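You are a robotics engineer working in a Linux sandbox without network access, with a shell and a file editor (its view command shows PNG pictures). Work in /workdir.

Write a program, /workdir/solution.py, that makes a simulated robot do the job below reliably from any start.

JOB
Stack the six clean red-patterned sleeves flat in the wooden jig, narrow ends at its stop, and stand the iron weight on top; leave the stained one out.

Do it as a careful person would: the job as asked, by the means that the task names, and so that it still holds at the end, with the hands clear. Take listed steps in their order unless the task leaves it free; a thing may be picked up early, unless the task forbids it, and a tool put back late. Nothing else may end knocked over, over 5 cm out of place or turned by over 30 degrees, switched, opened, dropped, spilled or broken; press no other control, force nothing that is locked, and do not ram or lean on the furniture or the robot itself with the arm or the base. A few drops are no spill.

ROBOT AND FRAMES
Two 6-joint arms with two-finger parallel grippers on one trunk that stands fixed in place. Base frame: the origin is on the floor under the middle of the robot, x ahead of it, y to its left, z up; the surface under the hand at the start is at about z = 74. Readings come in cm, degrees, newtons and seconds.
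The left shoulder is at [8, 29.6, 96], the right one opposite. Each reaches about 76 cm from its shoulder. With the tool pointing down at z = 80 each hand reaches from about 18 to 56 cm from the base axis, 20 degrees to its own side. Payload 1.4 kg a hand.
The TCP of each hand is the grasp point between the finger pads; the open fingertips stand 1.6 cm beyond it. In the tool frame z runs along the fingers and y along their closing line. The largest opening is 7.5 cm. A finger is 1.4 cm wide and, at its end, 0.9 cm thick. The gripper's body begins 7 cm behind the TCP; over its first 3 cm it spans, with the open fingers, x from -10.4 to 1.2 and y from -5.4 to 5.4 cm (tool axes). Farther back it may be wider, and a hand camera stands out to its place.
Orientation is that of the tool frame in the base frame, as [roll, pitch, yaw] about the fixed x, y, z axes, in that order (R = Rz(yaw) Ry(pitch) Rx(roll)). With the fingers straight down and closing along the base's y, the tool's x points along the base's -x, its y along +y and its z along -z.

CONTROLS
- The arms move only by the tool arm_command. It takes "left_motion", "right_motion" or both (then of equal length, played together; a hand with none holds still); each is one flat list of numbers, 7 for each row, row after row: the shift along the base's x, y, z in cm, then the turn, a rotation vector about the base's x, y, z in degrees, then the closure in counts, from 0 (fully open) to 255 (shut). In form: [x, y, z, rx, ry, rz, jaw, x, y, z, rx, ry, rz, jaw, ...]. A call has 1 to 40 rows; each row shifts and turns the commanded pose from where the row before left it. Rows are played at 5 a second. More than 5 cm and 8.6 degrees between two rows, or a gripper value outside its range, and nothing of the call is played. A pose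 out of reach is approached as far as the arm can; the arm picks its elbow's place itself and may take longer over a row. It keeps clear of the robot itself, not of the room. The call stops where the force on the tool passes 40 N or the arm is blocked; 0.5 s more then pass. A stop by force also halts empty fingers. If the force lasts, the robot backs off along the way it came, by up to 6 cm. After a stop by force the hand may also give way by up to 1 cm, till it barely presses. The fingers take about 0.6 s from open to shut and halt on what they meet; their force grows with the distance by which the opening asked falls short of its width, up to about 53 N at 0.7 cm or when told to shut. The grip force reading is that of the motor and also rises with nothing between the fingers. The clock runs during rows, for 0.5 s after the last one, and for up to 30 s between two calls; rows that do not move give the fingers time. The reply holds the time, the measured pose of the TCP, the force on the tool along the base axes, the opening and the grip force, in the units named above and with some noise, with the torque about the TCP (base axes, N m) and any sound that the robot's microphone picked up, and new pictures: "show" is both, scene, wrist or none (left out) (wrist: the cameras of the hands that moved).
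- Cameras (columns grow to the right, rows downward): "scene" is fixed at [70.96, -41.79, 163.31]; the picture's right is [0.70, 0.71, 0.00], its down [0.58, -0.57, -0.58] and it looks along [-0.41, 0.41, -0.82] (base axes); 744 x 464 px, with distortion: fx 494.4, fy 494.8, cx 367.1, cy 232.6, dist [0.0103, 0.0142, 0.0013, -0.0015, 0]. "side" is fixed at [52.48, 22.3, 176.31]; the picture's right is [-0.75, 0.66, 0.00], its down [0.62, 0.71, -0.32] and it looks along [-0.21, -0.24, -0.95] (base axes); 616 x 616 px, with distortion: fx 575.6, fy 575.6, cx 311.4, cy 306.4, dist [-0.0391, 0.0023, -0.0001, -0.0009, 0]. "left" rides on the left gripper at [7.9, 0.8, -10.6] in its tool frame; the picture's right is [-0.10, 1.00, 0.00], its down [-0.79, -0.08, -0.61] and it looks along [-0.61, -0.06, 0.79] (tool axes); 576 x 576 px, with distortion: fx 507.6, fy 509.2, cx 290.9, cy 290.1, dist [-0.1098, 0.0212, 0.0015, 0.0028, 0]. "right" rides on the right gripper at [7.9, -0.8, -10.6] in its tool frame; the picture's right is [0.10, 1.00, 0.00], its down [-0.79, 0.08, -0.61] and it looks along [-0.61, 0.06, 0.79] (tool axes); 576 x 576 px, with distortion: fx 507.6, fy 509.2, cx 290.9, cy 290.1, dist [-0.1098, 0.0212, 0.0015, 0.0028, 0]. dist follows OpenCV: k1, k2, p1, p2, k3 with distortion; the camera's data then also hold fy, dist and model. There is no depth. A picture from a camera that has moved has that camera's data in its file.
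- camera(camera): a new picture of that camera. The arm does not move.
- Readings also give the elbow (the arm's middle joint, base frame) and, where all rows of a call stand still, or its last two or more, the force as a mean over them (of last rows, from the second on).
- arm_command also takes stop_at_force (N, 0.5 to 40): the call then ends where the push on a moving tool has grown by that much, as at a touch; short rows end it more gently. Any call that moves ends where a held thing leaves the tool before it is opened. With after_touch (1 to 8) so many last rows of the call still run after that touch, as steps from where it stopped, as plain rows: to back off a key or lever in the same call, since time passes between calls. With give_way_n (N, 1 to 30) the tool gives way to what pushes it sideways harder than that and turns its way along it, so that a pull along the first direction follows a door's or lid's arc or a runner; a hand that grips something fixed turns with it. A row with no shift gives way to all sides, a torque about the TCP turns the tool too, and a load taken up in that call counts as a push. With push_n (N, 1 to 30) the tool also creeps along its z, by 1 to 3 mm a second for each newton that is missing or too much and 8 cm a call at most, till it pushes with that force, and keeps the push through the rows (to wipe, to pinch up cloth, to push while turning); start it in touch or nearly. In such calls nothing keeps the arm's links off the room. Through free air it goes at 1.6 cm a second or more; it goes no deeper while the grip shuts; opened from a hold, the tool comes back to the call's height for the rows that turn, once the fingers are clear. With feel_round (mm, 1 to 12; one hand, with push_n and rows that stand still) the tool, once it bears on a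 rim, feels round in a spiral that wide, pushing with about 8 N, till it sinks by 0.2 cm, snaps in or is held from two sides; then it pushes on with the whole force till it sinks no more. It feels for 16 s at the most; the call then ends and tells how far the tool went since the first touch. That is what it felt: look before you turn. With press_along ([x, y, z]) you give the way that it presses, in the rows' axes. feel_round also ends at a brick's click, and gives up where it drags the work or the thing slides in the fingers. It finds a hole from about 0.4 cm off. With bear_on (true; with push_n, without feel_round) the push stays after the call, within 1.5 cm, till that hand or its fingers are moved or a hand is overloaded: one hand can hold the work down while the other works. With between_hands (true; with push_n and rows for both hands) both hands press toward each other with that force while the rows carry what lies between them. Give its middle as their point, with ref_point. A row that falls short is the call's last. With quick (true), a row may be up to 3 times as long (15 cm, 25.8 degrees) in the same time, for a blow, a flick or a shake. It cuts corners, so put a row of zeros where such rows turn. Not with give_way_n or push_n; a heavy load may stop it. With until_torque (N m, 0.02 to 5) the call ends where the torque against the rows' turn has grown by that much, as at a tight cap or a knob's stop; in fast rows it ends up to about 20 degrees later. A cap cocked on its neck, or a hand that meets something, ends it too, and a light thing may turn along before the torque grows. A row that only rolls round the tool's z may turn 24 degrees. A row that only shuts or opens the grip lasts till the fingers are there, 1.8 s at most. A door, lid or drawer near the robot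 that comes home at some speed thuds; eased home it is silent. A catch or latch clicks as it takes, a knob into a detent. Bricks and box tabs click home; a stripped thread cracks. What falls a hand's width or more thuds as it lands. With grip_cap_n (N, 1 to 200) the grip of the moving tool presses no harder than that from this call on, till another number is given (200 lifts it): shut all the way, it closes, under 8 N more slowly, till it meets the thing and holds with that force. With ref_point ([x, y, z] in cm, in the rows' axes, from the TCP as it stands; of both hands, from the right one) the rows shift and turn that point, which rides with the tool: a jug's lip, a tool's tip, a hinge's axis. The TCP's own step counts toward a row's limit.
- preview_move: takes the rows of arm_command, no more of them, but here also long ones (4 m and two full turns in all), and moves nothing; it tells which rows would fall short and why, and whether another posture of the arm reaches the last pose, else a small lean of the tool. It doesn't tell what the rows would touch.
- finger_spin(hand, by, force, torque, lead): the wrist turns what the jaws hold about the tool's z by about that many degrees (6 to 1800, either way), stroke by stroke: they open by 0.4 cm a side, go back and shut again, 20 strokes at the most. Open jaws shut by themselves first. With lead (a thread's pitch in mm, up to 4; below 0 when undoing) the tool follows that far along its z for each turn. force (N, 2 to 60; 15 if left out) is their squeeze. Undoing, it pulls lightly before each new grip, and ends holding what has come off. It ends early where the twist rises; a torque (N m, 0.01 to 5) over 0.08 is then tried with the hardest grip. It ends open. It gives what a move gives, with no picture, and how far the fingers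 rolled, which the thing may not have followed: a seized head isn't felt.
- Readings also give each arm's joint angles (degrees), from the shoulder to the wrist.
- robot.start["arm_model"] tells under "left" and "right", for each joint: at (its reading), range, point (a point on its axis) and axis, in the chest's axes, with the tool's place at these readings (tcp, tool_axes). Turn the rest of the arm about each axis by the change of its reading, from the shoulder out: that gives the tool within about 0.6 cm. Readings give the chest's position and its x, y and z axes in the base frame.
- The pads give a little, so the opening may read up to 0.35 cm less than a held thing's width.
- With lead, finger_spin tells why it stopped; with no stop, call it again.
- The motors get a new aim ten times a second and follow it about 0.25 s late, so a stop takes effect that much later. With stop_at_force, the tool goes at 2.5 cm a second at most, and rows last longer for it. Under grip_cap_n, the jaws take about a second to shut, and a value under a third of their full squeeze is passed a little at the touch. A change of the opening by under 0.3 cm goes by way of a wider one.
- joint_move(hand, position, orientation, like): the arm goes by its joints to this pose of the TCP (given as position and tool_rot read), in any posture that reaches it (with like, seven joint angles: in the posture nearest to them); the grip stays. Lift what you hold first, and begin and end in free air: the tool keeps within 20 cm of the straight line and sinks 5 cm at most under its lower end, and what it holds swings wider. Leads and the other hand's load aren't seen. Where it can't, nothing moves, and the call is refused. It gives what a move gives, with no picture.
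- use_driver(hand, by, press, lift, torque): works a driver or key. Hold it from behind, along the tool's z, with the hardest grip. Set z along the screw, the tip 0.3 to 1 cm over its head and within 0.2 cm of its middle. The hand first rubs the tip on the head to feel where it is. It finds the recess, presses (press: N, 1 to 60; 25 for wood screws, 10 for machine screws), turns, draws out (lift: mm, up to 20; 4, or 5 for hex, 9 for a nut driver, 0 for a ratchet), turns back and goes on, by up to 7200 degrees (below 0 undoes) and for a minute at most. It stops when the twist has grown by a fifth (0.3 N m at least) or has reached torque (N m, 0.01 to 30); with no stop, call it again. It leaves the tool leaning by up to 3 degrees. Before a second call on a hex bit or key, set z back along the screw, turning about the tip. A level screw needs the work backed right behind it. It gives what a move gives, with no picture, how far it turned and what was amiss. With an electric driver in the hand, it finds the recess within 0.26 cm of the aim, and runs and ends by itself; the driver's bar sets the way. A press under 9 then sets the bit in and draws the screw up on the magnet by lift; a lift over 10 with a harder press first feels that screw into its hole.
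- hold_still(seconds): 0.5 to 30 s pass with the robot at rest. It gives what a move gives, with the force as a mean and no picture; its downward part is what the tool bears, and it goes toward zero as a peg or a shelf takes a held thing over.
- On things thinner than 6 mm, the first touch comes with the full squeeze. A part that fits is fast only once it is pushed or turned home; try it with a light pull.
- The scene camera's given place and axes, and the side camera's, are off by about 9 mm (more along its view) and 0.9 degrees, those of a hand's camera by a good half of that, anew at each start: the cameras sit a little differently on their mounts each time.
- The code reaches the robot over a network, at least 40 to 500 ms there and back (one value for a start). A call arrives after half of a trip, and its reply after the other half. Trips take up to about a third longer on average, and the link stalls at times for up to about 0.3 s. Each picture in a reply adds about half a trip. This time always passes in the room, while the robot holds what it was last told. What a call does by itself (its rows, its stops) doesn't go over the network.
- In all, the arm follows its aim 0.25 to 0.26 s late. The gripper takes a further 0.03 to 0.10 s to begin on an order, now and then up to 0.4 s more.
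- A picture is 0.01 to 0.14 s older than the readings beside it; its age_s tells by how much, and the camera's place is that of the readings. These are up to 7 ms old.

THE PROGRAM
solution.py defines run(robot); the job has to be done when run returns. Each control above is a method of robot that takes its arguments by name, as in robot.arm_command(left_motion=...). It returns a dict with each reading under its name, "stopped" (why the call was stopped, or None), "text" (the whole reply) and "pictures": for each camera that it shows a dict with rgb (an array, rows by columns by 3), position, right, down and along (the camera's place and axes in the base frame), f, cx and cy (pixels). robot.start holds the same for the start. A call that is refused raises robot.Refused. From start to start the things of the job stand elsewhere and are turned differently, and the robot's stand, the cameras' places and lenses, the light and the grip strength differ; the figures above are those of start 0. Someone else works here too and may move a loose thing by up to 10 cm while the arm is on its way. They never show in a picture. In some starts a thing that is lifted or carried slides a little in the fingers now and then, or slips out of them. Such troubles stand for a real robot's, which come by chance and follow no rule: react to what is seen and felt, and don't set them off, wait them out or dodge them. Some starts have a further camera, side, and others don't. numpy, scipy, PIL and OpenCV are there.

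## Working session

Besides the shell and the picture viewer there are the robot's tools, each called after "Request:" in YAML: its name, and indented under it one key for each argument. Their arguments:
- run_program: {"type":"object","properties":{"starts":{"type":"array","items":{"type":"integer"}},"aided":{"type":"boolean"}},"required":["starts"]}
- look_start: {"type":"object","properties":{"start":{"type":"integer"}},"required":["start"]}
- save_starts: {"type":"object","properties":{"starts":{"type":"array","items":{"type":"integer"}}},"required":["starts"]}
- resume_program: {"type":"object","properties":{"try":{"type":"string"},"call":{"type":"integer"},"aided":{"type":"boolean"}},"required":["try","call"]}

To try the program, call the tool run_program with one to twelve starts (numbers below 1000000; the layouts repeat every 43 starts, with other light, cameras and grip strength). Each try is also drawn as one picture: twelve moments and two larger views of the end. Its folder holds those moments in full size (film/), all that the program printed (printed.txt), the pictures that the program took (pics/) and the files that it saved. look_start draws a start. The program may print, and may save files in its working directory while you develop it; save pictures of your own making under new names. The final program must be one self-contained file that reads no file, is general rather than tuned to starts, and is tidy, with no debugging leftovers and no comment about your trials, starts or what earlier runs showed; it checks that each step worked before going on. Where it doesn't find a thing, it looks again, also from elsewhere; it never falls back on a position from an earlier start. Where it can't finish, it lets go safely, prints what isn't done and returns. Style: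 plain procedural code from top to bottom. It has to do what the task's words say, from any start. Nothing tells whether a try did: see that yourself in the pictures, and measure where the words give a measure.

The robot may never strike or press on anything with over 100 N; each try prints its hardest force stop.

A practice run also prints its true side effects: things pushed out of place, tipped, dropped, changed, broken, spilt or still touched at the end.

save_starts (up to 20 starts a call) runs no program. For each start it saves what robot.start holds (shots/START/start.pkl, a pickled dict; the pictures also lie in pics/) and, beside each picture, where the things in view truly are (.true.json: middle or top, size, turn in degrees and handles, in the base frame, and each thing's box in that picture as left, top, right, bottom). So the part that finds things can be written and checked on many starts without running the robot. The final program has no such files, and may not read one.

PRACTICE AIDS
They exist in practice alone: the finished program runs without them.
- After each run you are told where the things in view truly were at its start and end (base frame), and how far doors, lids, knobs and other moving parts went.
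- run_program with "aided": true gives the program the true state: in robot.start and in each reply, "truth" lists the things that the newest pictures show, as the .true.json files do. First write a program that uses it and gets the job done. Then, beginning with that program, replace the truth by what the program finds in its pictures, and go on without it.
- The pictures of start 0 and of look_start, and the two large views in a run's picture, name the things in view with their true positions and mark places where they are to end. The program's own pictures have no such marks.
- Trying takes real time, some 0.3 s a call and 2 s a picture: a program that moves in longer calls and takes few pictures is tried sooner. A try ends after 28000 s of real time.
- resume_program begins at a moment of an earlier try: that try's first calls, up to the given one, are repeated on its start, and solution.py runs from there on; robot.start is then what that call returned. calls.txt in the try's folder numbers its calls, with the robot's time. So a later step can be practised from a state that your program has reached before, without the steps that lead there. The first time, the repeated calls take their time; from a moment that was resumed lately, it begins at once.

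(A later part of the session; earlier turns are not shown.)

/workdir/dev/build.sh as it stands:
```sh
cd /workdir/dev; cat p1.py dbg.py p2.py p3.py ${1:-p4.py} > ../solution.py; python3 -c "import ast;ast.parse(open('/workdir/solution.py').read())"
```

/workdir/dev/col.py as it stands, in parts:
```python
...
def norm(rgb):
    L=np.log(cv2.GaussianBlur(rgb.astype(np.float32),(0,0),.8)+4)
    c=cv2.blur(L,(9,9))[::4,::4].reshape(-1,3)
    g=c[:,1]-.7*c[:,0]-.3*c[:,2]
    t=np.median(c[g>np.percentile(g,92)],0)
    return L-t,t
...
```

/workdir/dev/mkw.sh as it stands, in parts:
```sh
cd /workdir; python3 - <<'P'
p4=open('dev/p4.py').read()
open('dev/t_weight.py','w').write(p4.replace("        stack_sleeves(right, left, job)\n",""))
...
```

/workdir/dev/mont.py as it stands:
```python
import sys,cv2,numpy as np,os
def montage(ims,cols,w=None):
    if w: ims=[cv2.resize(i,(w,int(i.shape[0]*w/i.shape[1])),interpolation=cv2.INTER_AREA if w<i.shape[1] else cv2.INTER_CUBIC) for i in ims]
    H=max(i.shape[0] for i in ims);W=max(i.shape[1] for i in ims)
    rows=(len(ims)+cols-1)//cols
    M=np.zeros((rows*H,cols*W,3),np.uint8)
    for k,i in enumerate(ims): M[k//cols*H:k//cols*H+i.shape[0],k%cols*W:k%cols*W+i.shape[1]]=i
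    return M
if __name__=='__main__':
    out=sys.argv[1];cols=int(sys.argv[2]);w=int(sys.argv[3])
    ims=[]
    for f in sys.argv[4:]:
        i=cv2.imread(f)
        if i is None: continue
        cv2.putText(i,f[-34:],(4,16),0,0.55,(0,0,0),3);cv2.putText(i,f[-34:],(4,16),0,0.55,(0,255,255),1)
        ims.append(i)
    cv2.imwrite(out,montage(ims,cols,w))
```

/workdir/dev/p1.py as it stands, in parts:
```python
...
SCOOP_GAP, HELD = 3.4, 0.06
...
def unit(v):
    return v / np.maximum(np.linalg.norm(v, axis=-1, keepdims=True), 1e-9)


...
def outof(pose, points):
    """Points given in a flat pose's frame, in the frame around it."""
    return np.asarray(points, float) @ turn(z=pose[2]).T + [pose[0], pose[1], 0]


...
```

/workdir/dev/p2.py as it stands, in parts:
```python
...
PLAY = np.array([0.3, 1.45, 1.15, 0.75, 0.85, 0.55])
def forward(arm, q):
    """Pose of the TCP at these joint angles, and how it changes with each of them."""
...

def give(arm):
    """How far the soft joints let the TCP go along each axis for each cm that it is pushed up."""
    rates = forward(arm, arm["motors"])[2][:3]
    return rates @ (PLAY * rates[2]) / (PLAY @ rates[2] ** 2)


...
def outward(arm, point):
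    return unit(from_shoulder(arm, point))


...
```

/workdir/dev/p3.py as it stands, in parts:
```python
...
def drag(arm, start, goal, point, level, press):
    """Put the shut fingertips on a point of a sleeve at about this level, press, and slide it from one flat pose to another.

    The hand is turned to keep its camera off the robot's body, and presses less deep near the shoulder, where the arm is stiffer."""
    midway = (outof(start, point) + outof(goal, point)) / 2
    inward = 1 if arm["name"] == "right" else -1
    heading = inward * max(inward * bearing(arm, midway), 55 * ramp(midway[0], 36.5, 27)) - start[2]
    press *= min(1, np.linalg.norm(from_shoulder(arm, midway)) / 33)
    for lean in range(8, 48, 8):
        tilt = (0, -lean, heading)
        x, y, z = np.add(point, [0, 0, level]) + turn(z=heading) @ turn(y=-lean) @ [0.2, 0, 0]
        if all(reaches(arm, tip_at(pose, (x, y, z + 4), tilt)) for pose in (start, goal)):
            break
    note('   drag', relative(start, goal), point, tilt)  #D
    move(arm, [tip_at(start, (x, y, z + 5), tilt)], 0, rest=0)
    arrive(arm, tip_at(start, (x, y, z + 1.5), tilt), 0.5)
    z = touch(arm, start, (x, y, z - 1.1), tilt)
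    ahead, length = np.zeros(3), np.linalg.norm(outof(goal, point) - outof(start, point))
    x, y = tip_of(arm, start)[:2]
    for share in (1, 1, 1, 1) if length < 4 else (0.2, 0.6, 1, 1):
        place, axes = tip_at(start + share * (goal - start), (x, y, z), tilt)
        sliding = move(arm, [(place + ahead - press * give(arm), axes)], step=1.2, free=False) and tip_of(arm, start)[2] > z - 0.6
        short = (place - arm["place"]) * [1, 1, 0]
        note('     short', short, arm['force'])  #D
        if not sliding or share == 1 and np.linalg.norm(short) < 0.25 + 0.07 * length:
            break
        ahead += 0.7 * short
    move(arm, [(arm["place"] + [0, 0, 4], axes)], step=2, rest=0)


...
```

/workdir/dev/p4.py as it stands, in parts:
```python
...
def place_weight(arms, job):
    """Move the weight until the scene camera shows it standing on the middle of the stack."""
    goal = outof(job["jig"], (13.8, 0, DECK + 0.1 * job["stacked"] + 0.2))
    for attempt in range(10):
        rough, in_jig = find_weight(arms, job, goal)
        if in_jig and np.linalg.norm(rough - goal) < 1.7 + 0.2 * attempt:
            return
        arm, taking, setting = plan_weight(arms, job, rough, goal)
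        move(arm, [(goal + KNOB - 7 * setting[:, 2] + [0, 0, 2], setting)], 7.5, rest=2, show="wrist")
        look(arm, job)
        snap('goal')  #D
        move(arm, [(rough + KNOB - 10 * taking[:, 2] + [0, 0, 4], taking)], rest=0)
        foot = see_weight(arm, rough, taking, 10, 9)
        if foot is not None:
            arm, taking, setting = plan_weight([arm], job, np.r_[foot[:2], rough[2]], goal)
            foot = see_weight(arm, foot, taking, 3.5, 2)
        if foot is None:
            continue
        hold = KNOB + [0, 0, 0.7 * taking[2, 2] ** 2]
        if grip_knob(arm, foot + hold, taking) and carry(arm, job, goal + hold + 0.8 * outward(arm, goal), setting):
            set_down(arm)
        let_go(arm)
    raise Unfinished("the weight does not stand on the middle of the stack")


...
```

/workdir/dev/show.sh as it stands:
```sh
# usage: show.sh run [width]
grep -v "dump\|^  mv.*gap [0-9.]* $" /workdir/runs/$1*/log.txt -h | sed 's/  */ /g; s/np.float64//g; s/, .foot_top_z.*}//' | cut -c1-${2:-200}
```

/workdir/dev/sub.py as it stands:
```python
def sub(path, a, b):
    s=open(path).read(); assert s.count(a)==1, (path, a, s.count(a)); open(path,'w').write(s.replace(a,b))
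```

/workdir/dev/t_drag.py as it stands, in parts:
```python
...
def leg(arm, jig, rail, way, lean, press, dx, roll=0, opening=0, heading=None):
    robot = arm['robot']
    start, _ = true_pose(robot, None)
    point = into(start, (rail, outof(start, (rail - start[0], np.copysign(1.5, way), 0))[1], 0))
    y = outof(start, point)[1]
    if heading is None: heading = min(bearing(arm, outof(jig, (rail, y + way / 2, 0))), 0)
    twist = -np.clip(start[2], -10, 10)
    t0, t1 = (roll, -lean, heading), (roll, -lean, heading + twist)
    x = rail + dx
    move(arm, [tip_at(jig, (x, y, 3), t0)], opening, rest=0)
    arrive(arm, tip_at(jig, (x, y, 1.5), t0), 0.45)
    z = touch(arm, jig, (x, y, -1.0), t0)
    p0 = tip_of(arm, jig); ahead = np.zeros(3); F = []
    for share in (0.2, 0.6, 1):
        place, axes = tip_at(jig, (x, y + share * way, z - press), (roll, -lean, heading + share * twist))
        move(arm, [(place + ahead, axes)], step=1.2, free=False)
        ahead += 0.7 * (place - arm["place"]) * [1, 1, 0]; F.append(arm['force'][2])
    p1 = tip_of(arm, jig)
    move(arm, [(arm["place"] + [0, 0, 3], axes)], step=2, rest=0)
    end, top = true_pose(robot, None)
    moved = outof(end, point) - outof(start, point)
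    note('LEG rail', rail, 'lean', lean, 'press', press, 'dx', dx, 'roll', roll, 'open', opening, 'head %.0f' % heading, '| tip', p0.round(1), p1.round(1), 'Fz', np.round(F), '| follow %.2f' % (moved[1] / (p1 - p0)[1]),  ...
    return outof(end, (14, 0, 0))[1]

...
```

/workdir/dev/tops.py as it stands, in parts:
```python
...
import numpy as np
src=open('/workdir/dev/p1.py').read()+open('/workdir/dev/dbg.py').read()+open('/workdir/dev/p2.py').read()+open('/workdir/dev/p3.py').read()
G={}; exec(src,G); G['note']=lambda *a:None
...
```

```bash
cd /workdir; python3 - <<'E'
import sys; sys.path.insert(0,'dev')
from sub import sub
sub('dev/p2.py','''def give(arm):
    """How far the soft joints let the TCP go along each axis for each cm that it is pushed up."""
    rates = forward(arm, arm["motors"])[2][:3]
    return rates @ (PLAY * rates[2]) / (PLAY @ rates[2] ** 2)
''','''def give(arm, way):
    """How far the soft joints let a fingertip go along each axis, for each cm that it is pushed up while it slides this way."""
    rates = forward(arm, arm["motors"])[2][:3]
    sideways = rates[:2] @ (PLAY * rates[2]) / (PLAY @ rates[2] ** 2)
    return np.r_[sideways * (0.65 - 0.5 * unit(way) @ outward(arm, arm["place"])), 1]
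''')
sub('dev/p3.py','''    ahead, length = np.zeros(3), np.linalg.norm(outof(goal, point) - outof(start, point))
''','''    ahead, length = -press * give(arm, way), np.linalg.norm(way)
''')
sub('dev/p3.py','''    midway = (outof(start, point) + outof(goal, point)) / 2
''','''    way = outof(goal, point) - outof(start, point)
    midway = outof(start, point) + way / 2
''')
sub('dev/p3.py','place + ahead - press * give(arm), axes','place + ahead, axes')
sub('dev/p4.py','goal + hold + 0.8 * outward','goal + hold + 1.0 * outward')
E
sed -i 's/goal + hold + 1.0 \* outward/goal + hold + outward/' dev/p4.py; sh dev/build.sh; python3 -c "import solution"; cat > dev/brief.sh <<'E'
sh /workdir/dev/show.sh $1 190 | grep -vE " cam |slid|touch|HELD before| seen|sleeve [0-9]" | awk '/short/{printf "%s", substr($0,7); s=1; next} {if(s)print ""; s=0; print}' | cut -c1-${2:-200}
E
cat > dev/sum.sh <<'E'
for r in "$@"; do echo "== $r"; sh /workdir/dev/show.sh $r 200 | awk '/^SLEEVE/{printf "\nS%s:", $2} /^ drag/{printf " D"} /^ shut/{printf " shut%s", $NF} /^ faults/{printf " chk"} /on stop/{printf " stop%.2f", $3} /tucked/{printf " TUCK"} /RESYNC/{printf " RESYNC"} /stopped/{printf " STOPPED"} /scene weight/{printf "\nW:"} /^ knob/{printf " knob"} /nolook/{printf " nolook"}  END{print ""}'; sh /workdir/dev/show.sh $r 220 | grep "TRUE end"; cat /workdir/runs/$r*/printed.txt | head -5; done
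E
```

```text
(no output)
```

Request:
run_program:
  starts: [3,12,13,19]
  aided: true

```text
start 3: the program ran to its end; ended at 571 s after 296 calls; force stops 0; side effects: none; picture: runs/062_start3/film.png
truly, at the start (base frame, cm): red-patterned sleeve middle [33.4, 44.2, 75.0]; red-patterned sleeve middle [33.7, 36.9, 75.0]; red-patterned sleeve middle [34.0, 30.1, 75.0]; red-patterned sleeve middle [33.4, 22.9, 75.0]; red-patterned sleeve middle [34.0, 8.9, 75.0]; red-patterned sleeve middle [33.4, 1.8, 75.0]; round iron weight middle [51.8, 5.4, 76.3], turned -63.0 degrees; red locking key middle [31.5, -32.0, 75.0], turned -98.0 degrees; red locking key middle [23.5, -32.0, 75.0], turned -83.0 degrees; spit picture block middle [42.8, -36.5, 75.2], turned -2.0 degrees; letter r block middle [42.8, -43.0, 75.2], turned -96.0 degrees; steel printing frame middle [26.0, -49.5, 74.9], turned -90.0 degrees; letter a block middle [42.8, -30.0, 75.2], turned -87.0 degrees; stained red-patterned sleeve middle [33.7, 16.1, 75.0]; letter o block middle [50.5, -35.6, 75.2], turned -85.0 degrees; letter a block middle [50.5, -41.1, 75.2], turned 88.0 degrees
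truly, at the end (base frame, cm): red-patterned sleeve middle [33.4, -14.9, 75.5]; red-patterned sleeve middle [33.5, -14.7, 75.5]; red-patterned sleeve middle [33.5, -14.7, 75.4]; red-patterned sleeve middle [33.5, -14.5, 75.3]; red-patterned sleeve middle [33.5, -14.4, 75.3]; red-patterned sleeve middle [33.5, -14.4, 75.2]; round iron weight middle [33.0, -15.0, 77.8], turned -89.0 degrees; red locking key middle [23.5, -32.0, 75.0], turned -83.0 degrees; red locking key middle [31.5, -32.0, 75.0], turned -98.0 degrees; steel printing frame middle [26.0, -49.5, 74.9], turned -90.0 degrees; spit picture block middle [42.8, -36.5, 75.2], turned -2.0 degrees; letter r block middle [42.8, -43.0, 75.2], turned -96.0 degrees; letter a block middle [42.8, -30.0, 75.2], turned -87.0 degrees; letter o block middle [50.5, -35.6, 75.2], turned -85.0 degrees; letter a block middle [50.5, -41.1, 75.2], turned 88.0 degrees; letter m block middle [50.5, -30.0, 75.2], turned -94.0 degrees

start 12: the program ran to its end; ended at 478 s after 272 calls; force stops 0; side effects: none; picture: runs/062_start12/film.png
truly, at the start (base frame, cm): red-patterned sleeve middle [33.4, 34.2, 75.0]; red-patterned sleeve middle [33.7, 26.9, 75.0]; red-patterned sleeve middle [34.0, 20.1, 75.0]; red-patterned sleeve middle [33.4, 12.9, 75.0]; red-patterned sleeve middle [34.0, -1.0, 75.0]; red-patterned sleeve middle [33.4, -8.2, 75.0]; round iron weight middle [59.0, -15.3, 76.3], turned -180.0 degrees; red locking key middle [23.5, -42.0, 75.0], turned -83.0 degrees; red locking key middle [31.5, -42.0, 75.0], turned -98.0 degrees; stained red-patterned sleeve middle [33.7, 6.1, 75.0]; steel printing frame middle [26.0, -59.5, 74.9], turned -90.0 degrees; spit picture block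 middle [42.8, -46.5, 75.2], turned -2.0 degrees; letter a block middle [42.8, -40.0, 75.2], turned -87.0 degrees; letter r block middle [42.8, -53.0, 75.2], turned -96.0 degrees; letter o block middle [50.5, -45.6, 75.2], turned -85.0 degrees; letter m block middle [50.5, -40.0, 75.2], turned -94.0 degrees
truly, at the end (base frame, cm): red-patterned sleeve middle [33.9, -24.7, 75.6]; red-patterned sleeve middle [33.5, -24.7, 75.5]; red-patterned sleeve middle [33.5, -24.8, 75.4]; red-patterned sleeve middle [33.5, -25.0, 75.3]; red-patterned sleeve middle [33.5, -24.3, 75.2]; round iron weight middle [32.7, -24.2, 77.8], turned -159.0 degrees; red locking key middle [23.5, -42.0, 75.0], turned -83.0 degrees; red locking key middle [31.5, -42.0, 75.0], turned -98.0 degrees; steel printing frame middle [26.0, -59.5, 74.9], turned -90.0 degrees; spit picture block middle [42.8, -46.5, 75.2], turned -2.0 degrees; letter a block middle [42.8, -40.0, 75.2], turned -87.0 degrees; letter r block middle [42.8, -53.0, 75.2], turned -96.0 degrees; letter o block middle [50.5, -45.6, 75.2], turned -85.0 degrees; letter m block middle [50.5, -40.0, 75.2], turned -94.0 degrees; letter a block middle [50.5, -51.1, 75.2], turned 88.0 degrees; stained red-patterned sleeve middle [32.9, 5.7, 75.0]

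start 13: the program ran to its end; ended at 512 s after 316 calls; force stops 0; side effects: none; picture: runs/062_start13/film.png
truly, at the start (base frame, cm): red-patterned sleeve middle [43.4, 49.2, 75.0]; red-patterned sleeve middle [43.7, 41.9, 75.0]; red-patterned sleeve middle [44.0, 35.1, 75.0]; red-patterned sleeve middle [43.4, 27.9, 75.0]; red-patterned sleeve middle [44.0, 14.0, 75.0]; red-patterned sleeve middle [43.4, 6.9, 75.0]; round iron weight middle [64.6, 9.7, 76.3], turned 29.0 degrees; steel printing frame middle [36.0, -44.5, 74.9], turned -90.0 degrees; red locking key middle [33.5, -27.0, 75.0], turned -83.0 degrees; red locking key middle [41.5, -27.0, 75.0], turned -98.0 degrees; stained red-patterned sleeve middle [43.7, 21.2, 75.0]; letter r block middle [52.8, -38.0, 75.2], turned -96.0 degrees; spit picture block middle [52.8, -31.5, 75.2], turned -2.0 degrees; letter a block middle [52.8, -25.0, 75.2], turned -87.0 degrees; yellow spacing bar middle [38.5, -62.0, 74.6], turned 2.0 degrees; letter a block middle [60.5, -36.1, 75.2], turned 88.0 degrees
truly, at the end (base frame, cm): red-patterned sleeve middle [43.6, -9.9, 75.5]; red-patterned sleeve middle [43.5, -9.8, 75.5]; red-patterned sleeve middle [43.4, -9.9, 75.4]; red-patterned sleeve middle [43.4, -9.9, 75.3]; red-patterned sleeve middle [43.4, -9.7, 75.2]; round iron weight middle [43.4, -9.8, 77.8], turned 1.0 degrees; steel printing frame middle [36.0, -44.5, 74.9], turned -90.0 degrees; red locking key middle [33.5, -27.0, 75.0], turned -83.0 degrees; red locking key middle [41.5, -27.0, 75.0], turned -98.0 degrees; letter r block middle [52.8, -38.0, 75.2], turned -96.0 degrees; spit picture block middle [52.8, -31.5, 75.2], turned -2.0 degrees; yellow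 spacing bar middle [38.5, -62.0, 74.6], turned 2.0 degrees; letter a block middle [52.8, -25.0, 75.2], turned -87.0 degrees; stained red-patterned sleeve middle [42.8, 21.1, 75.0]; letter a block middle [60.5, -36.1, 75.2], turned 88.0 degrees; letter s block middle [60.5, -41.7, 75.2], turned -93.0 degrees

start 19: the program ran to its end; ended at 441 s after 283 calls; force stops 0; side effects: none; picture: runs/062_start19/film.png
truly, at the start (base frame, cm): red-patterned sleeve middle [38.4, 34.2, 75.0]; red-patterned sleeve middle [38.7, 26.9, 75.0]; red-patterned sleeve middle [39.0, 20.1, 75.0]; red-patterned sleeve middle [38.4, 12.9, 75.0]; red-patterned sleeve middle [39.0, -1.1, 75.0]; red-patterned sleeve middle [38.4, -8.2, 75.0]; round iron weight middle [65.2, -14.1, 76.3], turned 87.0 degrees; red locking key middle [28.5, -42.0, 75.0], turned -83.0 degrees; red locking key middle [36.5, -42.0, 75.0], turned -98.0 degrees; steel printing frame middle [31.0, -59.5, 74.9], turned -90.0 degrees; spit picture block middle [47.8, -46.5, 75.2], turned -2.0 degrees; letter a block middle [47.8, -40.0, 75.2], turned -87.0 degrees; letter r block middle [47.8, -53.0, 75.2], turned -96.0 degrees; stained red-patterned sleeve middle [38.7, 6.1, 75.0]; letter o block middle [55.5, -45.6, 75.2], turned -85.0 degrees; letter m block middle [55.5, -40.0, 75.2], turned -94.0 degrees
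truly, at the end (base frame, cm): red-patterned sleeve middle [38.7, -25.0, 75.5]; red-patterned sleeve middle [38.6, -24.9, 75.5]; red-patterned sleeve middle [38.6, -24.6, 75.4]; red-patterned sleeve middle [38.6, -24.6, 75.3]; red-patterned sleeve middle [38.6, -24.4, 75.2]; round iron weight middle [37.0, -24.3, 77.8], turned 83.0 degrees; red locking key middle [28.5, -42.0, 75.0], turned -83.0 degrees; red locking key middle [36.5, -42.0, 75.0], turned -98.0 degrees; steel printing frame middle [31.0, -59.5, 74.9], turned -90.0 degrees; spit picture block middle [47.8, -46.5, 75.2], turned -2.0 degrees; letter a block middle [47.8, -40.0, 75.2], turned -87.0 degrees; letter r block middle [47.8, -53.0, 75.2], turned -96.0 degrees; stained red-patterned sleeve middle [37.5, 5.6, 75.0]; letter o block middle [55.5, -45.6, 75.2], turned -85.0 degrees; letter m block middle [55.5, -40.0, 75.2], turned -94.0 degrees; letter a block middle [55.5, -51.1, 75.2], turned 88.0 degrees
```

```bash
cd /workdir; sh dev/sum.sh 062_start3 062_start12 062_start13 062_start19; for r in 062_start3 062_start12 062_start13 062_start19; do echo == $r; sh dev/brief.sh $r 170 | grep -E "^ \[|dragged|nudged|knob|plan|scene w|stopped|RESYNC|tucked" | sed 's/TRUE dragged//' | cut -c1-130; done
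```

```text
== 062_start3

S0: shut0.17 chk stop0.00
S1: shut0.1 chk stop0.00
S2: D D RESYNC
S3: shut0.17 chk stop0.00
S4: D D shut0.17 chk stop0.00
S5: D D D shut0.16 chk stop0.00
S6: D D D shut0.12 chk stop0.00 D D
W: knob knob RESYNC
W:
 TRUE end [-0.1 -0.5 0.4] z0.6 [-0.1 -0.5 1.3] z0.4 [-0.1 -0.4 1.9] z0.3 [-0.1 -0.3 0.4] z0.5 [ 0. 0.2 -0.6] z0.4 [-0.1 0.4 -1.2] z0.2
== 062_start12

S0: shut0.14 chk stop0.00
S1: shut0.13 chk stop0.00
S2: D D
S3: shut0.19 chk stop0.00
S4: shut0.12 chk stop0.00
S5: D D D shut0.17 chk stop0.00
S6: D D D shut0.18 chk stop0.00 D D
W: knob knob
W:
 TRUE end [ 0. -0.5 1.5] z0.9 [ 0. -0.5 1.1] z0.5 [-0. -0.5 0. ] z0.3 [ 0.4 -0.4 0.9] z1.0 [ 0. -0.1 1.3] z0.2 s[-0.6 29.2 4.3] z0.1
== 062_start13

S0: shut0.15 chk stop0.00
S1: shut0.13 chk stop0.00
S2: D D
S3: D shut0.15 chk stop0.00
S4: D D shut0.16 chk D chk stop0.00
S5: D D D shut0.16 chk stop0.00
S6: D D D shut0.13 chk stop0.00 D D
W: knob knob
W:
 TRUE end [ 0.1 -0.5 0.4] z0.6 [-0.1 -0.5 0.4] z0.4 [-0.1 -0.5 0.4] z0.3 [-0.1 -0.3 0.2] z0.2 [-0.1 -0.2 -0.6] z0.5 s[-0.7 30.5 0.6] z0.1
== 062_start19

S0: shut0.16 chk stop0.00
S1: shut0.18 chk stop0.00
S2: D D
S3: shut0.14 chk stop0.00
S4: shut0.14 chk stop0.00
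S5: D D D shut0.17 chk stop0.00
S6: D D D shut0.16 chk stop0.00 D D
W: knob knob
W:
 TRUE end [ 0.1 -0.5 0.2] z0.6 [ 0. -0.5 0.4] z0.5 [ 0.1 -0.5 1.7] z0.4 [ 0.1 -0.4 1.9] z0.2 [ 0.1 -0.2 0.2] z0.5 s[-1. 30.3 -0.9] z0.1
== 062_start3
 [-0.01 -1.12 -0. ] [-4.9 6.5 13.8] [-0.68 0.44 -0. ] [-3.8 6.9 11.3] [-0.4 0.68 -0. ] [-2.6 7.3 8.8]
  s[-0.3 21.8 3.9] z0.1 [-0.1 37.1 0. ] z0.1 [ 0.5 44.5 0.2] z0.1 [ 0.2 51.5 -0.6] z0.1 [-0.1 58.5 0.6] z0.1
 [-0.28 -0.09 -0. ] [-4.7 6.8 9.3] [-0.2 -0.23 -0. ] [-4.2 6.9 8.3] [-0.04 0.11 -0. ] [-2.5 7.3 7.2]
  s[-0.4 15.8 0. ] z0.1 [-0.1 37.1 0. ] z0.1 [ 0.5 44.5 0.2] z0.1 [ 0.2 51.5 -0.6] z0.1 [-0.1 58.5 0.6] z0.1
 [-0.04 -1.05 0. ] [ 2.6 2.9 14.5] [ 0.51 -0.55 0. ] [-1.5 5.4 13.6] [ 0.22 -0.31 0. ] [-5.1 5.9 15.5]
  s[-0.4 15.8 0. ] z0.1 [-0.3 38.2 0.9] z0.1 [ 0.2 51.5 -0.6] z0.1 [-0.1 58.5 0.6] z0.1
 [ 0.08 -1.17 0. ] [ 1.3 3.8 13.9] [ 0.16 -0.72 -0. ] [-3.5 6.9 14.9] [ 0.61 -0.1 -0. ] [-4.2 7.8 14.8]
  s[-0.4 15.8 0. ] z0.1 [-1.1 31. 1.3] z0.1 [ 0.2 51.5 -0.6] z0.1 [-0.1 58.5 0.6] z0.1
 [ 0.22 -0.73 0. ] [4.1 2.6 6.8] [ 0.25 -0.28 0. ] [-4.9 4.5 10.7] [-0.07 0.28 0. ] [-4.2 5.5 12.1]
  s[-0.4 15.8 0. ] z0.1 [-0.5 41.1 -1.7] z0.1 [-0.1 58.5 0.4] z0.1
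 [ 0.08 -0.86 0. ] [ 2.5 3.1 14.4] [ 0.37 -0.34 0. ] [-4.8 4.9 12.5] [ 0.3 -0.11 -0. ] [-5.3 6.4 12.3]
  s[-0.4 15.8 0. ] z0.1 [-1. 35.6 0.2] z0.1 [-0.1 58.5 0.4] z0.1
 [ 0.22 -0.84 -0. ] [ 1.6 3.6 15.1] [ 0.45 -0.77 -0. ] [-4.2 8.1 16.6] [ 0.53 -0.51 -0. ] [-4.5 8.3 16. ] [ 0.48 -0.19 -0. ] [-5.3
  s[-0.4 15.8 0. ] z0.1 [-1.3 30.7 -1.3] z0.1 [-0.1 58.5 0.4] z0.1
 [ 0.12 -0.57 0. ] [3.5 4.5 2.7] [-0.17 -0.05 0. ] [2. 4.4 5.9] [-0.14 -0.49 0. ] [ 2.5 3.9 11.5]
  [-1.2 49.2 1.2] z0.1
 [ 0.18 -1.56 0. ] [ 2.8 4. 11.8] [ 0.25 -0.07 0. ] [-4.1 5.2 11.7] [0.37 0.09 0. ] [-5.2 6.8 14.5]
  s[-0.4 15.8 0. ] z0.1 [-1.6 39.3 0.4] z0.1
 [ 0.22 -1.63 0. ] [-1.2 4.8 14.5] [ 0.26 -0.06 -0. ] [-4.1 6.8 12.1] [ 0.26 -0.13 -0. ] [-5.1 7. 15.9]
  s[-0.4 15.8 0. ] z0.1 [-1.7 29.8 0.2] z0.1
 [-0.14 0.51 0. ] [ 2.7 -5.2 4.6] [-0.14 0.38 0. ] [ 1.4 -6. 4.5] [-0.51 0.12 0. ] [ 3.2 -5.4 5.3]
  s[-0.2 22.6 1.5] z0.1
 [-0.04 0.21 0. ] [ 3.6 -4.3 1.6] [ 0.12 -0.13 0. ] [ 3.5 -3.9 2.1] [-0.12 -0.02 0. ] [ 3.8 -4.2 2.5]
  s[-0.5 30.5 -0.2] z0.1
 scene weight [51.4 6.13 74. ] 0.8137275152702945 False [32.1 20.45 74. ]
 plan left 25 3 [51.4 6.13 74. ] [-27.73 -58.55]
 knob [-0.7 -0.7 0. ] 0.86 [ 0.23 -1.32 -1.28] 0.97
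 plan left 25 3 [51.63 4.81 74. ] [-28.9 -58.55]
 knob [0.7 0. 0. ] 0.83 [-0.15 0.21 0.57] 0.97
 WEIGHT [51.8 5.4 76.3] jig [31.95 19.9 76.3 ] {'tilt': 0 ('tcp-knob', array([-0.17, -0.45, -0.05]))
 WEIGHT [50.3 6.2 80.9] jig [30.45 20.7 80.9 ] {'tilt': 4 ('tcp-knob', array([ 0.26, -0.42, -0.08]))
 WEIGHT [ 32.7 -15.4 81.6] jig [12.85 -0.9 81.6 ] {'tilt': 2 ('tcp-knob', array([0.41, 0.22, 0.67]))
 WEIGHT [ 33.1 -14.9 80.2] jig [13.25 -0.4 80.2 ] {'tilt': 2 ('tcp-knob', array([0.44, 0.37, 0.73]))
 WEIGHT [ 33.5 -15.5 79.2] jig [13.65 -1. 79.2 ] {'tilt': 2 ('tcp-knob', array([0.1 , 0.28, 0.67]))
 WEIGHT [ 33.1 -15. 77.9] jig [13.25 -0.5 77.9 ] {'tilt': 3 ('tcp-knob', array([0.25, 0.19, 0.68]))
 scene weight [ 33.1 -15.77 75.8 ] 0.9187691533965685 True [13.8 -1.45 75.8 ]
== 062_start12
 [-0.22 -0.06 0. ] [-2.8 4.9 7.6] [-0.21 -0.2 0. ] [-3.4 6.7 6.5] [0.06 0.27 0. ] [-3.2 6.8 6.8]
  s[ 0.1 24. 0. ] z0.1 [-0.1 37.5 -0.6] z0.1 [ 0.5 44.5 0.2] z0.1 [ 0.2 51.5 -0.6] z0.1 [-0.1 58.5 0.6] z0.1
 [-0.41 0.16 -0. ] [-4.4 7.5 6.1] [-0.14 0.25 -0. ] [-3.9 7.2 4.3] [ 0.03 0.14 -0. ] [-3.8 8.8 3.7]
  s[-0.5 15.7 1.3] z0.1 [-0.1 37.5 -0.6] z0.1 [ 0.5 44.5 0.2] z0.1 [ 0.2 51.5 -0.6] z0.1 [-0.1 58.5 0.6] z0.1
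 [-0.01 -1.28 0. ] [ 2.8 3.1 14.9] [-0.34 0.22 -0. ] [-5. 5.4 10.4] [-0.11 0.31 0. ] [-3.8 5.5 10. ]
  s[-0.5 15.7 1.3] z0.1 [-0.5 43.8 0.9] z0.1 [-0.1 57.9 0.6] z0.1
 [ 0.12 -1.19 0. ] [ 0.8 3. 14.1] [ 0.1 -0.08 -0. ] [-3.8 6.9 9.6] [ 0.02 0.25 -0. ] [-3.4 5.9 9.3]
  s[-0.5 15.7 1.3] z0.1 [-0.5 36.6 1.1] z0.1 [-0.1 57.9 0.6] z0.1
 [-0.17 -0.42 -0. ] [-5.1 6.3 10.5] [-0.46 0.41 -0. ] [-2.7 6.4 9.4] [-0.12 0.18 -0. ] [-2.3 5.5 9.6]
  s[-0.5 15.7 1.3] z0.1 [-0.4 29.9 -1.1] z0.1 [-0.1 57.9 0.6] z0.1
 [ 0.12 -1.15 0. ] [3.5 3.9 7.5] [ 0.11 -0.16 0. ] [-4.5 5.3 10.1] [-0.26 0.44 0. ] [-4.8 5.9 10.4]
  [-0.3 48. 1.1] z0.1
 [ 0.1 -1.24 -0. ] [ 0.2 3.9 13.4] [-0.81 0.52 -0. ] [-2.7 5.9 10.1] [-0.05 0.53 -0. ] [-1.7 4.8 9.2]
  s[-0.5 15.7 1.3] z0.1 [-0.4 39.1 -3.5] z0.1
 [-0.03 -0.86 -0. ] [-4.8 7.1 12.2] [-0.19 0.28 -0. ] [-2.7 6.8 10.1] [-0.05 0.16 -0. ] [-2.7 6.9 7.8]
  s[-0.5 15.7 1.3] z0.1 [-0.8 29.1 1.5] z0.1
 [-0.03 0.96 -0. ] [ 2. -7.5 3.3] [-0.17 0.29 -0. ] [ 2.2 -7.2 3.7] [-0.24 0.16 -0. ] [ 2.8 -5.8 4.9]
  s[-0.3 22.3 3.4] z0.1
 [-0.18 0.85 -0. ] [ 2.6 -5. 2.1] [-0.43 0.33 -0. ] [ 2.9 -6.2 2.9] [-0.35 0.39 -0. ] [ 1.8 -4.2 3.2]
  s[-0.6 29.2 4.3] z0.1
 scene weight [ 59.91 -14.84 74. ] 0.8644689430548365 False [40.35 9.2 74. ]
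 plan right 25 3 [ 59.91 -14.84 74. ] [15.69 36.26]
 knob [-0.7 0. 0. ] 0.81 [-0.14 -0.26 -0.28] 0.98
 plan right 25 3 [ 59.76 -15.1 74. ] [15.47 36.26]
 knob [0.7 0. 0. ] 0.86 [ 0.05 -0.17 0.6 ] 0.97
 WEIGHT [ 58.9 -15.2 76.3] jig [39.05 9.3 76.3 ] {'tilt': 0 ('tcp-knob', array([ 1.14, -0.02, 1. ]))
 WEIGHT [ 57.5 -15.6 80.3] jig [37.65 8.9 80.3 ] {'tilt': 5 ('tcp-knob', array([1.25, 0.08, 1.19]))
 WEIGHT [ 33.8 -24.2 83. ] jig [13.95 0.3 83. ] {'tilt': 0 ('tcp-knob', array([0.55, 0.28, 0.37]))
 WEIGHT [ 33.1 -24.2 80.5] jig [13.25 0.3 80.5 ] {'tilt': 2 ('tcp-knob', array([0.66, 0.21, 0.37]))
 WEIGHT [ 33.6 -24.1 79.4] jig [13.75 0.4 79.4 ] {'tilt': 1 ('tcp-knob', array([0.51, 0.26, 0.4 ]))
 WEIGHT [ 32.9 -24.2 77.9] jig [13.05 0.3 77.9 ] {'tilt': 3 ('tcp-knob', array([0.62, 0.21, 0.39]))
 scene weight [ 33.81 -24.44 75.8 ] 0.9456282199791735 True [14.25 -0.4 75.8 ]
== 062_start13
 [ 0. -1.07 0. ] [ 4.4 2.1 11.1] [-0.26 0.29 -0. ] [-4.3 5. 8.9] [-0.2 0.35 -0. ] [-4.5 4.8 7.3]
  s[-0. 23.5 0.6] z0.1 [-0.1 37.5 -0.2] z0.1 [ 0.5 44.5 0.2] z0.1 [ 0.2 51.5 -0.4] z0.1 [-0.2 58.5 0.6] z0.1
 [-0.1 -0.61 0. ] [-5.4 5.9 9. ] [ 0.24 -0.11 -0. ] [-4.8 6.8 6.3] [ 0.32 -0.27 0. ] [-5.8 7.5 6.2]
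  s[-1.1 16.1 0.6] z0.1 [-0.1 37.5 -0.2] z0.1 [ 0.5 44.5 0.2] z0.1 [ 0.2 51.5 -0.4] z0.1 [-0.2 58.5 0.6] z0.1
 [-0.04 -1.09 0. ] [ 3.6 2.7 11.3] [ 0.31 -0.31 0. ] [-2.9 4.8 11.3] [ 0.02 0.16 -0. ] [-5.7 5.1 10. ]
  s[-1.1 16.1 0.6] z0.1 [-0.6 30.2 2.9] z0.1 [ 0.5 44.5 0.2] z0.1 [ 0.2 51.5 -0.4] z0.1 [-0.2 58.5 0.6] z0.1
 [-0.05 -1.11 0. ] [ 3.9 3.1 10.6] [-0.5 -0.75 -0. ] [ 3.3 4.3 12. ] [-0.52 -0.11 -0. ] [ 2.8 3.7 11.2]
  s[-1.1 16.1 0.6] z0.1 [ 0.4 38.1 -0.9] z0.1 [ 0.1 51.6 -1.1] z0.1 [-0.2 58.5 0.6] z0.1
 [-0.06 -1.12 -0. ] [ 3.3 2.2 12.2] [-0.21 -0.24 -0. ] [-5.2 4. 8.8] [-0.53 0.37 -0. ] [-4.5 4.5 9.1]
  s[-1.1 16.1 0.6] z0.1 [ 0.5 30.6 0.4] z0.1 [ 0.1 51.6 -1.1] z0.1 [-0.2 58.5 0.6] z0.1
 [-0.58 -0.1 -0. ] [6.3 1.7 0.9] [-0.41 -0.08 -0. ] [7. 2.4 2.2] [ 0.28 -0.04 -0. ] [6.5 2.3 0.3]
 TRUE nudged [-0.1 -0.5 0.2] z0.5 [-0.1 -0.5 0.4] z0.4 [-0.1 -0.3 -0.2] z0.4 [-0.1 -0.3 0.2] z0.3
 [-0.12 -1.15 -0. ] [4.5 3.8 5.6] [-0.69 -0.59 -0. ] [3.9 5.4 8.7] [-0.3 0.07 -0. ] [ 5.6 4.5 10. ]
  s[-1.1 16.1 0.6] z0.1 [-0.2 40.9 0.9] z0.1 [-0.2 58.5 0.9] z0.1
 [-0.03 -0.86 0. ] [ 2.9 2. 13. ] [-0.32 -0.91 -0. ] [ 2.1 5.4 13.2] [-0.42 -0.37 -0. ] [ 2.5 4.7 12.2]
  s[-1.1 16.1 0.6] z0.1 [-0.3 35.4 4.9] z0.1 [-0.2 58.5 0.9] z0.1
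 [-0.01 -1.03 -0. ] [ 4.1 3.1 12.2] [-0.4 0.26 -0. ] [-6.1 3.9 8.1] [-0.22 0.17 -0. ] [-6.2 4.7 7.1]
  s[-1.1 16.1 0.6] z0.1 [-0.2 29.8 1.7] z0.1 [-0.2 58.5 0.9] z0.1
 [-0.17 -1.01 -0. ] [4.3 4.1 4.9] [-0.65 -0.05 -0. ] [4.3 3. 4.1] [-0.64 0.04 -0. ] [4. 4.2 6. ]
  [-0.1 49.1 1.1] z0.1
 [-0.19 -0.7 -0. ] [3.5 4. 3.4] [-0.66 -0.82 -0. ] [ 2.8 4.9 11.2] [-0.57 0.14 -0. ] [ 2.2 4.9 10.6]
  s[-1.1 16.1 0.6] z0.1 [-0.3 39. 2.5] z0.1
 [ 0.01 -1.49 -0. ] [ 4.1 3.4 13.4] [-0.33 0.3 -0. ] [-6.2 4.4 9.2] [0.46 0.39 0. ] [-5.8 5. 9. ]
  s[-1.1 16.1 0.6] z0.1 [-1.2 29.3 0.4] z0.1
 [ 0.07 0.74 -0. ] [ 4.2 -4.1 3.6] [-0.34 0.09 -0. ] [ 3.9 -4. 3.9] [-0.35 0.17 -0. ] [ 5.2 -4.9 3.5]
  s[-0.4 23. 0.4] z0.1
 [-0.12 0.82 -0. ] [ 3.6 -4.7 5. ] [-0.39 -0.06 -0. ] [ 3.5 -3.8 4.7] [-0.54 0.72 0. ] [ 3.2 -6. 10. ] [-0.29 0.05 0. ] [ 2.6 -3.7
  s[-0.7 30.5 0.6] z0.1
 scene weight [64.68 9.16 74. ] 0.805197870988561 False [35.51 18.49 74. ]
 plan left 40 3 [64.68 9.16 74. ] [-19.55 -46.77]
 knob [-0.7 0.7 0. ] 0.88 [ 0.2 0.31 -0.85] 0.96
 plan left 40 3 [64.88 9.46 74. ] [-19.22 -46.77]
 knob [0. 0.7 0. ] 0.75 [-0.04 0.54 0.21] 0.97
 WEIGHT [64.6 9.8 76.3] jig [34.75 19.3 76.3 ] {'tilt': 0 ('tcp-knob', array([ 0.2 , 0.05, -0.18]))
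 WEIGHT [62.3 10.6 79.2] jig [32.45 20.1 79.2 ] {'tilt': 6 ('tcp-knob', array([0.71, 0.03, 0.12]))
 WEIGHT [43.1 -9.4 81.6] jig [13.25 0.1 81.6 ] {'tilt': 2 ('tcp-knob', array([ 0.26, -0.09, 0.09]))
 WEIGHT [ 43.6 -10. 80.9] jig [13.75 -0.5 80.9 ] {'tilt': 1 ('tcp-knob', array([ 0.17, -0. , -0.03]))
 WEIGHT [ 43.8 -10.2 79.8] jig [13.95 -0.7 79.8 ] {'tilt': 0 ('tcp-knob', array([ 0.1 , -0.04, 0.01]))
 WEIGHT [ 43.5 -10. 77.9] jig [13.65 -0.5 77.9 ] {'tilt': 2 ('tcp-knob', array([ 0.2 , -0.01, 0.02]))
 scene weight [ 43.28 -10.54 75.8 ] 0.8974872472240971 True [13.94 -1.02 75.8 ]
== 062_start19
 [-0.45 -0.16 -0. ] [-4.9 7.3 6.4] [-0.06 0.12 -0. ] [-4.1 6.8 6.1] [-0.02 -0.35 -0. ] [-3.8 7.8 5.4]
  s[-0.4 23.7 -0.2] z0.1 [-0.1 37.5 -0.4] z0.1 [ 0.5 44.5 0.2] z0.1 [ 0.2 51.5 -0.6] z0.1 [-0.1 58.5 0.6] z0.1
 [-0.54 0.08 -0. ] [-4.5 6.6 5.5] [-0.28 0.11 -0. ] [-4.1 8.2 4.2] [-0.15 0.29 -0. ] [-5. 9. 3.5]
  s[-0.3 14.8 5. ] z0.1 [-0.1 37.5 -0.4] z0.1 [ 0.5 44.5 0.2] z0.1 [ 0.2 51.5 -0.6] z0.1 [-0.1 58.5 0.6] z0.1
 [-0.1 -1.23 0. ] [ 3.9 3.2 13.4] [ 0.52 -0.33 0. ] [-4.2 5.2 11.1] [-0.04 0.25 -0. ] [-4.5 5.2 11. ]
  s[-0.3 14.8 5. ] z0.1 [-0.7 43.6 1.3] z0.1 [-0.4 57.7 1.7] z0.1
 [ 0.13 -1.09 -0. ] [ 0.1 2.8 12.6] [-0.07 -0.11 -0. ] [-4.6 6.5 11.8] [-0.06 0.26 -0. ] [-4.6 6.9 9.9]
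  s[-0.3 14.8 5. ] z0.1 [-0.5 36.8 0.2] z0.1 [-0.4 57.7 1.7] z0.1
 [ 0.03 -0.72 -0. ] [-5.6 6.1 10.6] [-0.07 0.17 -0. ] [-3.1 6. 7.8] [-0.17 0.27 -0. ] [-4.1 7.2 8. ]
  s[-0.3 14.8 5. ] z0.1 [-0.4 29.2 -0. ] z0.1 [-0.4 57.7 1.7] z0.1
 [-0.01 -1.37 -0. ] [ 3.4 5. 13.3] [ 0.08 -0.33 -0. ] [-2. 5.8 13.1] [-0.09 0.46 -0. ] [-6.1 4.8 11.7]
  [-0.5 48.2 0.6] z0.1
 [ 0.1 -1.27 -0. ] [ 1.4 3.7 14.6] [-0.07 -0.18 -0. ] [-4.5 6.8 13.7] [-0.16 0.52 -0. ] [-4.3 6.1 11.4]
  s[-0.3 14.8 5. ] z0.1 [-0.5 38.5 0.4] z0.2
 [ 0.04 -0.83 -0. ] [-4.7 5.7 10.3] [-0.09 0.22 -0. ] [-3.4 6.5 8.6] [-0.16 0.31 -0. ] [-3.2 6.2 7.5]
  s[-0.3 14.8 5. ] z0.1 [-0.5 29.3 -0.4] z0.2
 [-0.06 0.87 -0. ] [ 3.7 -8.8 3.5] [-0.41 0.3 -0. ] [ 4.1 -7.9 3.8] [-0.31 0.42 0. ] [ 3.7 -5.7 3. ]
  s[-0.3 22.1 1.9] z0.1
 [ 0.16 0.7 -0. ] [ 3.5 -6.6 3.3] [-0.15 0.12 -0. ] [ 3.3 -6.4 4.4] [-0.07 0.27 0. ] [ 3. -5.5 3.3]
  s[-1. 30.3 -0.9] z0.1
 scene weight [ 64.84 -14.65 74. ] 0.8583623678324768 False [40.89 10.09 74. ]
 plan right 40 3 [ 64.84 -14.65 74. ] [14.63 8.99]
 knob [-2.8 -1.4 0. ] 0.57 [ 0.6 -0.84 -2.61] 0.95
 plan right 40 3 [ 65.43 -15.48 74. ] [13.73 8.99]
 knob [ 0. -0.7 0. ] 0.79 [-0.08 -0.79 -0.16] 0.96
 WEIGHT [ 65.2 -14.1 76.3] jig [40.35 10.4 76.3 ] {'tilt': 0 ('tcp-knob', array([ 0.24, -2.04, -2.38]))
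 WEIGHT [ 62.8 -14.7 79.3] jig [37.95 9.8 79.3 ] {'tilt': 5 ('tcp-knob', array([ 0.81, -1.99, -1.95]))
 WEIGHT [ 37.5 -24.4 83. ] jig [12.65 0.1 83. ] {'tilt': 1 ('tcp-knob', array([ 0.67, -0.62, -0.29]))
 WEIGHT [ 38.1 -24.1 81.3] jig [13.25 0.4 81.3 ] {'tilt': 0 ('tcp-knob', array([ 0.53, -0.75, -0.56]))
 WEIGHT [ 38.2 -24. 80.2] jig [13.35 0.5 80.2 ] {'tilt': 0 ('tcp-knob', array([ 0.48, -0.92, -0.62]))
 WEIGHT [ 37.1 -24.3 77.8] jig [12.25 0.2 77.8 ] {'tilt': 2 ('tcp-knob', array([ 0.46, -0.71, -0.81]))
 scene weight [ 37.14 -25.35 75.8 ] 0.9461691372405006 True [13.1 -0.36 75.8 ]
```

```bash
cd /workdir; sh dev/brief.sh 062_start12 200 | grep -E "SLEEVE|shut|HELD low|laid|faults"; sh dev/show.sh 062_start3 260 | grep -B3 -A2 RESYNC; python3 dev/mont.py dev/a.png 2 800 runs/062_start12/film/11*.png runs/062_start3/film/11*.png $(ls runs/062_start12/v*_check.jpg | tail -1) $(ls runs/062_start12/v*_stop.jpg | tail -1)
```

```text
SLEEVE 0
 shut 15.64 [15.07 -2.35 1.97] 0.14
 HELD low 0.14 tip [15.1 -3.4 2.5] NF [-0.1 2.3 0.2] NN [ 0.2 -3.3 0.9] WN [26.4 -5.3 0.2] WF [26.3 6.5 0.6] C [13.4 0.3 1.3]
 TRUE laid [-0.1 -0.3 1.7] z0.3
 faults [0. 0.01 0. 0.01] [-0.05 -0.05 -0.05 -0.05 -0.05 -0.05 -0.05 -0.05 -0.05]
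SLEEVE 1
 shut 15.13 [15.27 -2.28 1.95] 0.13
 HELD low 0.13 tip [14.8 -3.4 2.5] NF [-0.1 1.7 0.2] NN [-0. -3.2 3. ] WN [26.6 -6. 2.3] WF [26.4 5.8 0.3] C [13.4 -0.2 1.6]
 TRUE laid [-0.1 -0.5 0. ] z0.3 [-0.1 -0.1 1.3] z0.2
 faults [0. 0. 0.01 0.01] [ 0.05 0.05 0.05 -0.05 0.05 0.05 0.05 0.05 0.05]
SLEEVE 2
SLEEVE 3
 shut 15.48 [15.4 -2.1 2.04] 0.19
 HELD low 0.14 tip [15.2 -3.4 2.5] NF [0.5 2.7 0.2] NN [ 0.4 -2.7 1.7] WN [27. -6.1 2.7] WF [27.3 5.6 0.3] C [14. -0.1 1.3]
 TRUE laid [-0.1 -0.5 0. ] z0.3 [-0.1 -0.2 1.5] z0.2 [ 0.3 -0.1 -0.9] z0.4
 faults [0. 0. 0.02 0. ] [0.35 0.35 0.45 0.45 0.45 0.35 0.45 0.45 0.45]
SLEEVE 4
 shut 14.84 [14.77 -2.27 1.53] 0.12
 HELD low 0.12 tip [14.5 -3.5 2.6] NF [0.3 2.6 0.3] NN [ 0.3 -2.7 1.8] WN [26.9 -6.5 2.3] WF [27.2 5.3 0.4] C [14. -0.2 1.2]
 TRUE laid [-0.1 -0.5 0. ] z0.3 [ 0.2 -0.4 0.9] z0.4 [ 0.3 -0.3 -0.4] z0.6 [-0.1 -0.2 1.5] z0.2
 faults [0. 0. 0.01 0. ] [0.25 0.25 0.35 0.25 0.35 0.35 0.35 0.35 0.35]
SLEEVE 5
 shut 15.48 [15.65 -2.23 1.88] 0.17
 HELD low 0.17 tip [15.1 -3.5 2.6] NF [-0. 2.2 0.4] NN [ 0.1 -3.2 1.7] WN [26.9 -5.9 2.1] WF [26.6 5.9 0.4] C [13.7 -0.2 1.2]
 TRUE laid [-0.1 -0.6 1.3] z0.6 [ 0. -0.5 0.9] z0.9 [ 0.1 -0.5 1.3] z0.4 [-0.1 -0.5 0. ] z0.3 [-0.1 -0.2 1.5] z0.2
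 faults [0. 0. 0.01 0. ] [0.45 0.45 0.35 0.25 0.25 0.15 0.15 0.15 0.15]
SLEEVE 6
 shut 15.71 [15.39 -2.45 1.63] 0.18
 HELD low 0.18 tip [15.4 -3.4 2.6] NF [0.4 2.4 0.4] NN [ 0.5 -3. 1.8] WN [27.3 -5.6 2.6] WF [27. 6.1 0.4] C [14. 0. 1.3]
 TRUE laid [-0.1 -0.6 1.7] z0.9 [-0.1 -0.5 1.1] z0.5 [ 0.2 -0.5 1.3] z0.4 [-0.1 -0.5 0. ] z0.3 [ 0.4 -0.4 0.9] z0.9 [-0.1 -0.2 1.5] z0.2
 faults [0. 0. 0.01 0. ] [0.55 0.55 0.45 0.45 0.35 0.45 0.45 0.35 0.35]
 TRUE dragged s[-0.4 15.8 0. ] z0.1 [-0.1 37.1 0. ] z0.1 [ 0.5 44.5 0.2] z0.1 [ 0.2 51.5 -0.6] z0.1 [-0.1 58.5 0.6] z0.1
 cam [ 0. 0. -0.] [-0.16 -0.1 -0.39 0.16 -0.08 -0.12] 269 0.92
 sleeve 2 [-0.62 15.9 -0.02] [ 0.03 -0.12 -0.04 0.18 0.06 -0.01] 324 [0.94 1.02] blot 9.5625
 RESYNC 1.36 ['left hand out of reach, approached as far as the arm can: row 13 (row 13: joint 4 at its end (1 is at the shoulder); short by 1.0 cm and 1.0 degrees)']
SLEEVE 3
 cam [ 0. 0. -0.] [-0.41 -0.04 -0.08 -0.35 0.17 -0.28] 122 1.01
--
 WEIGHT [ 33.1 -14.9 80.2] jig [13.25 -0.4 80.2 ] {'tilt': 2 ('tcp-knob', array([0.44, 0.37, 0.73]))
 WEIGHT [ 33.5 -15.5 79.2] jig [13.65 -1. 79.2 ] {'tilt': 2 ('tcp-knob', array([0.1 , 0.28, 0.67]))
 WEIGHT [ 33.1 -15. 77.9] jig [13.25 -0.5 77.9 ] {'tilt': 3 ('tcp-knob', array([0.25, 0.19, 0.68]))
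 RESYNC 3.59 ['left hand out of reach, approached as far as the arm can: row 18 (row 18: joint 4 at its end (1 is at the shoulder); short by 1.0 cm and 1.0 degrees)']
 scene weight [ 33.1 -15.77 75.8 ] 0.9187691533965685 True [13.8 -1.45 75.8 ]
 WEIGHT [ 33. -15. 77.8] jig [13.15 -0.5 77.8 ] {'tilt': 0 
```

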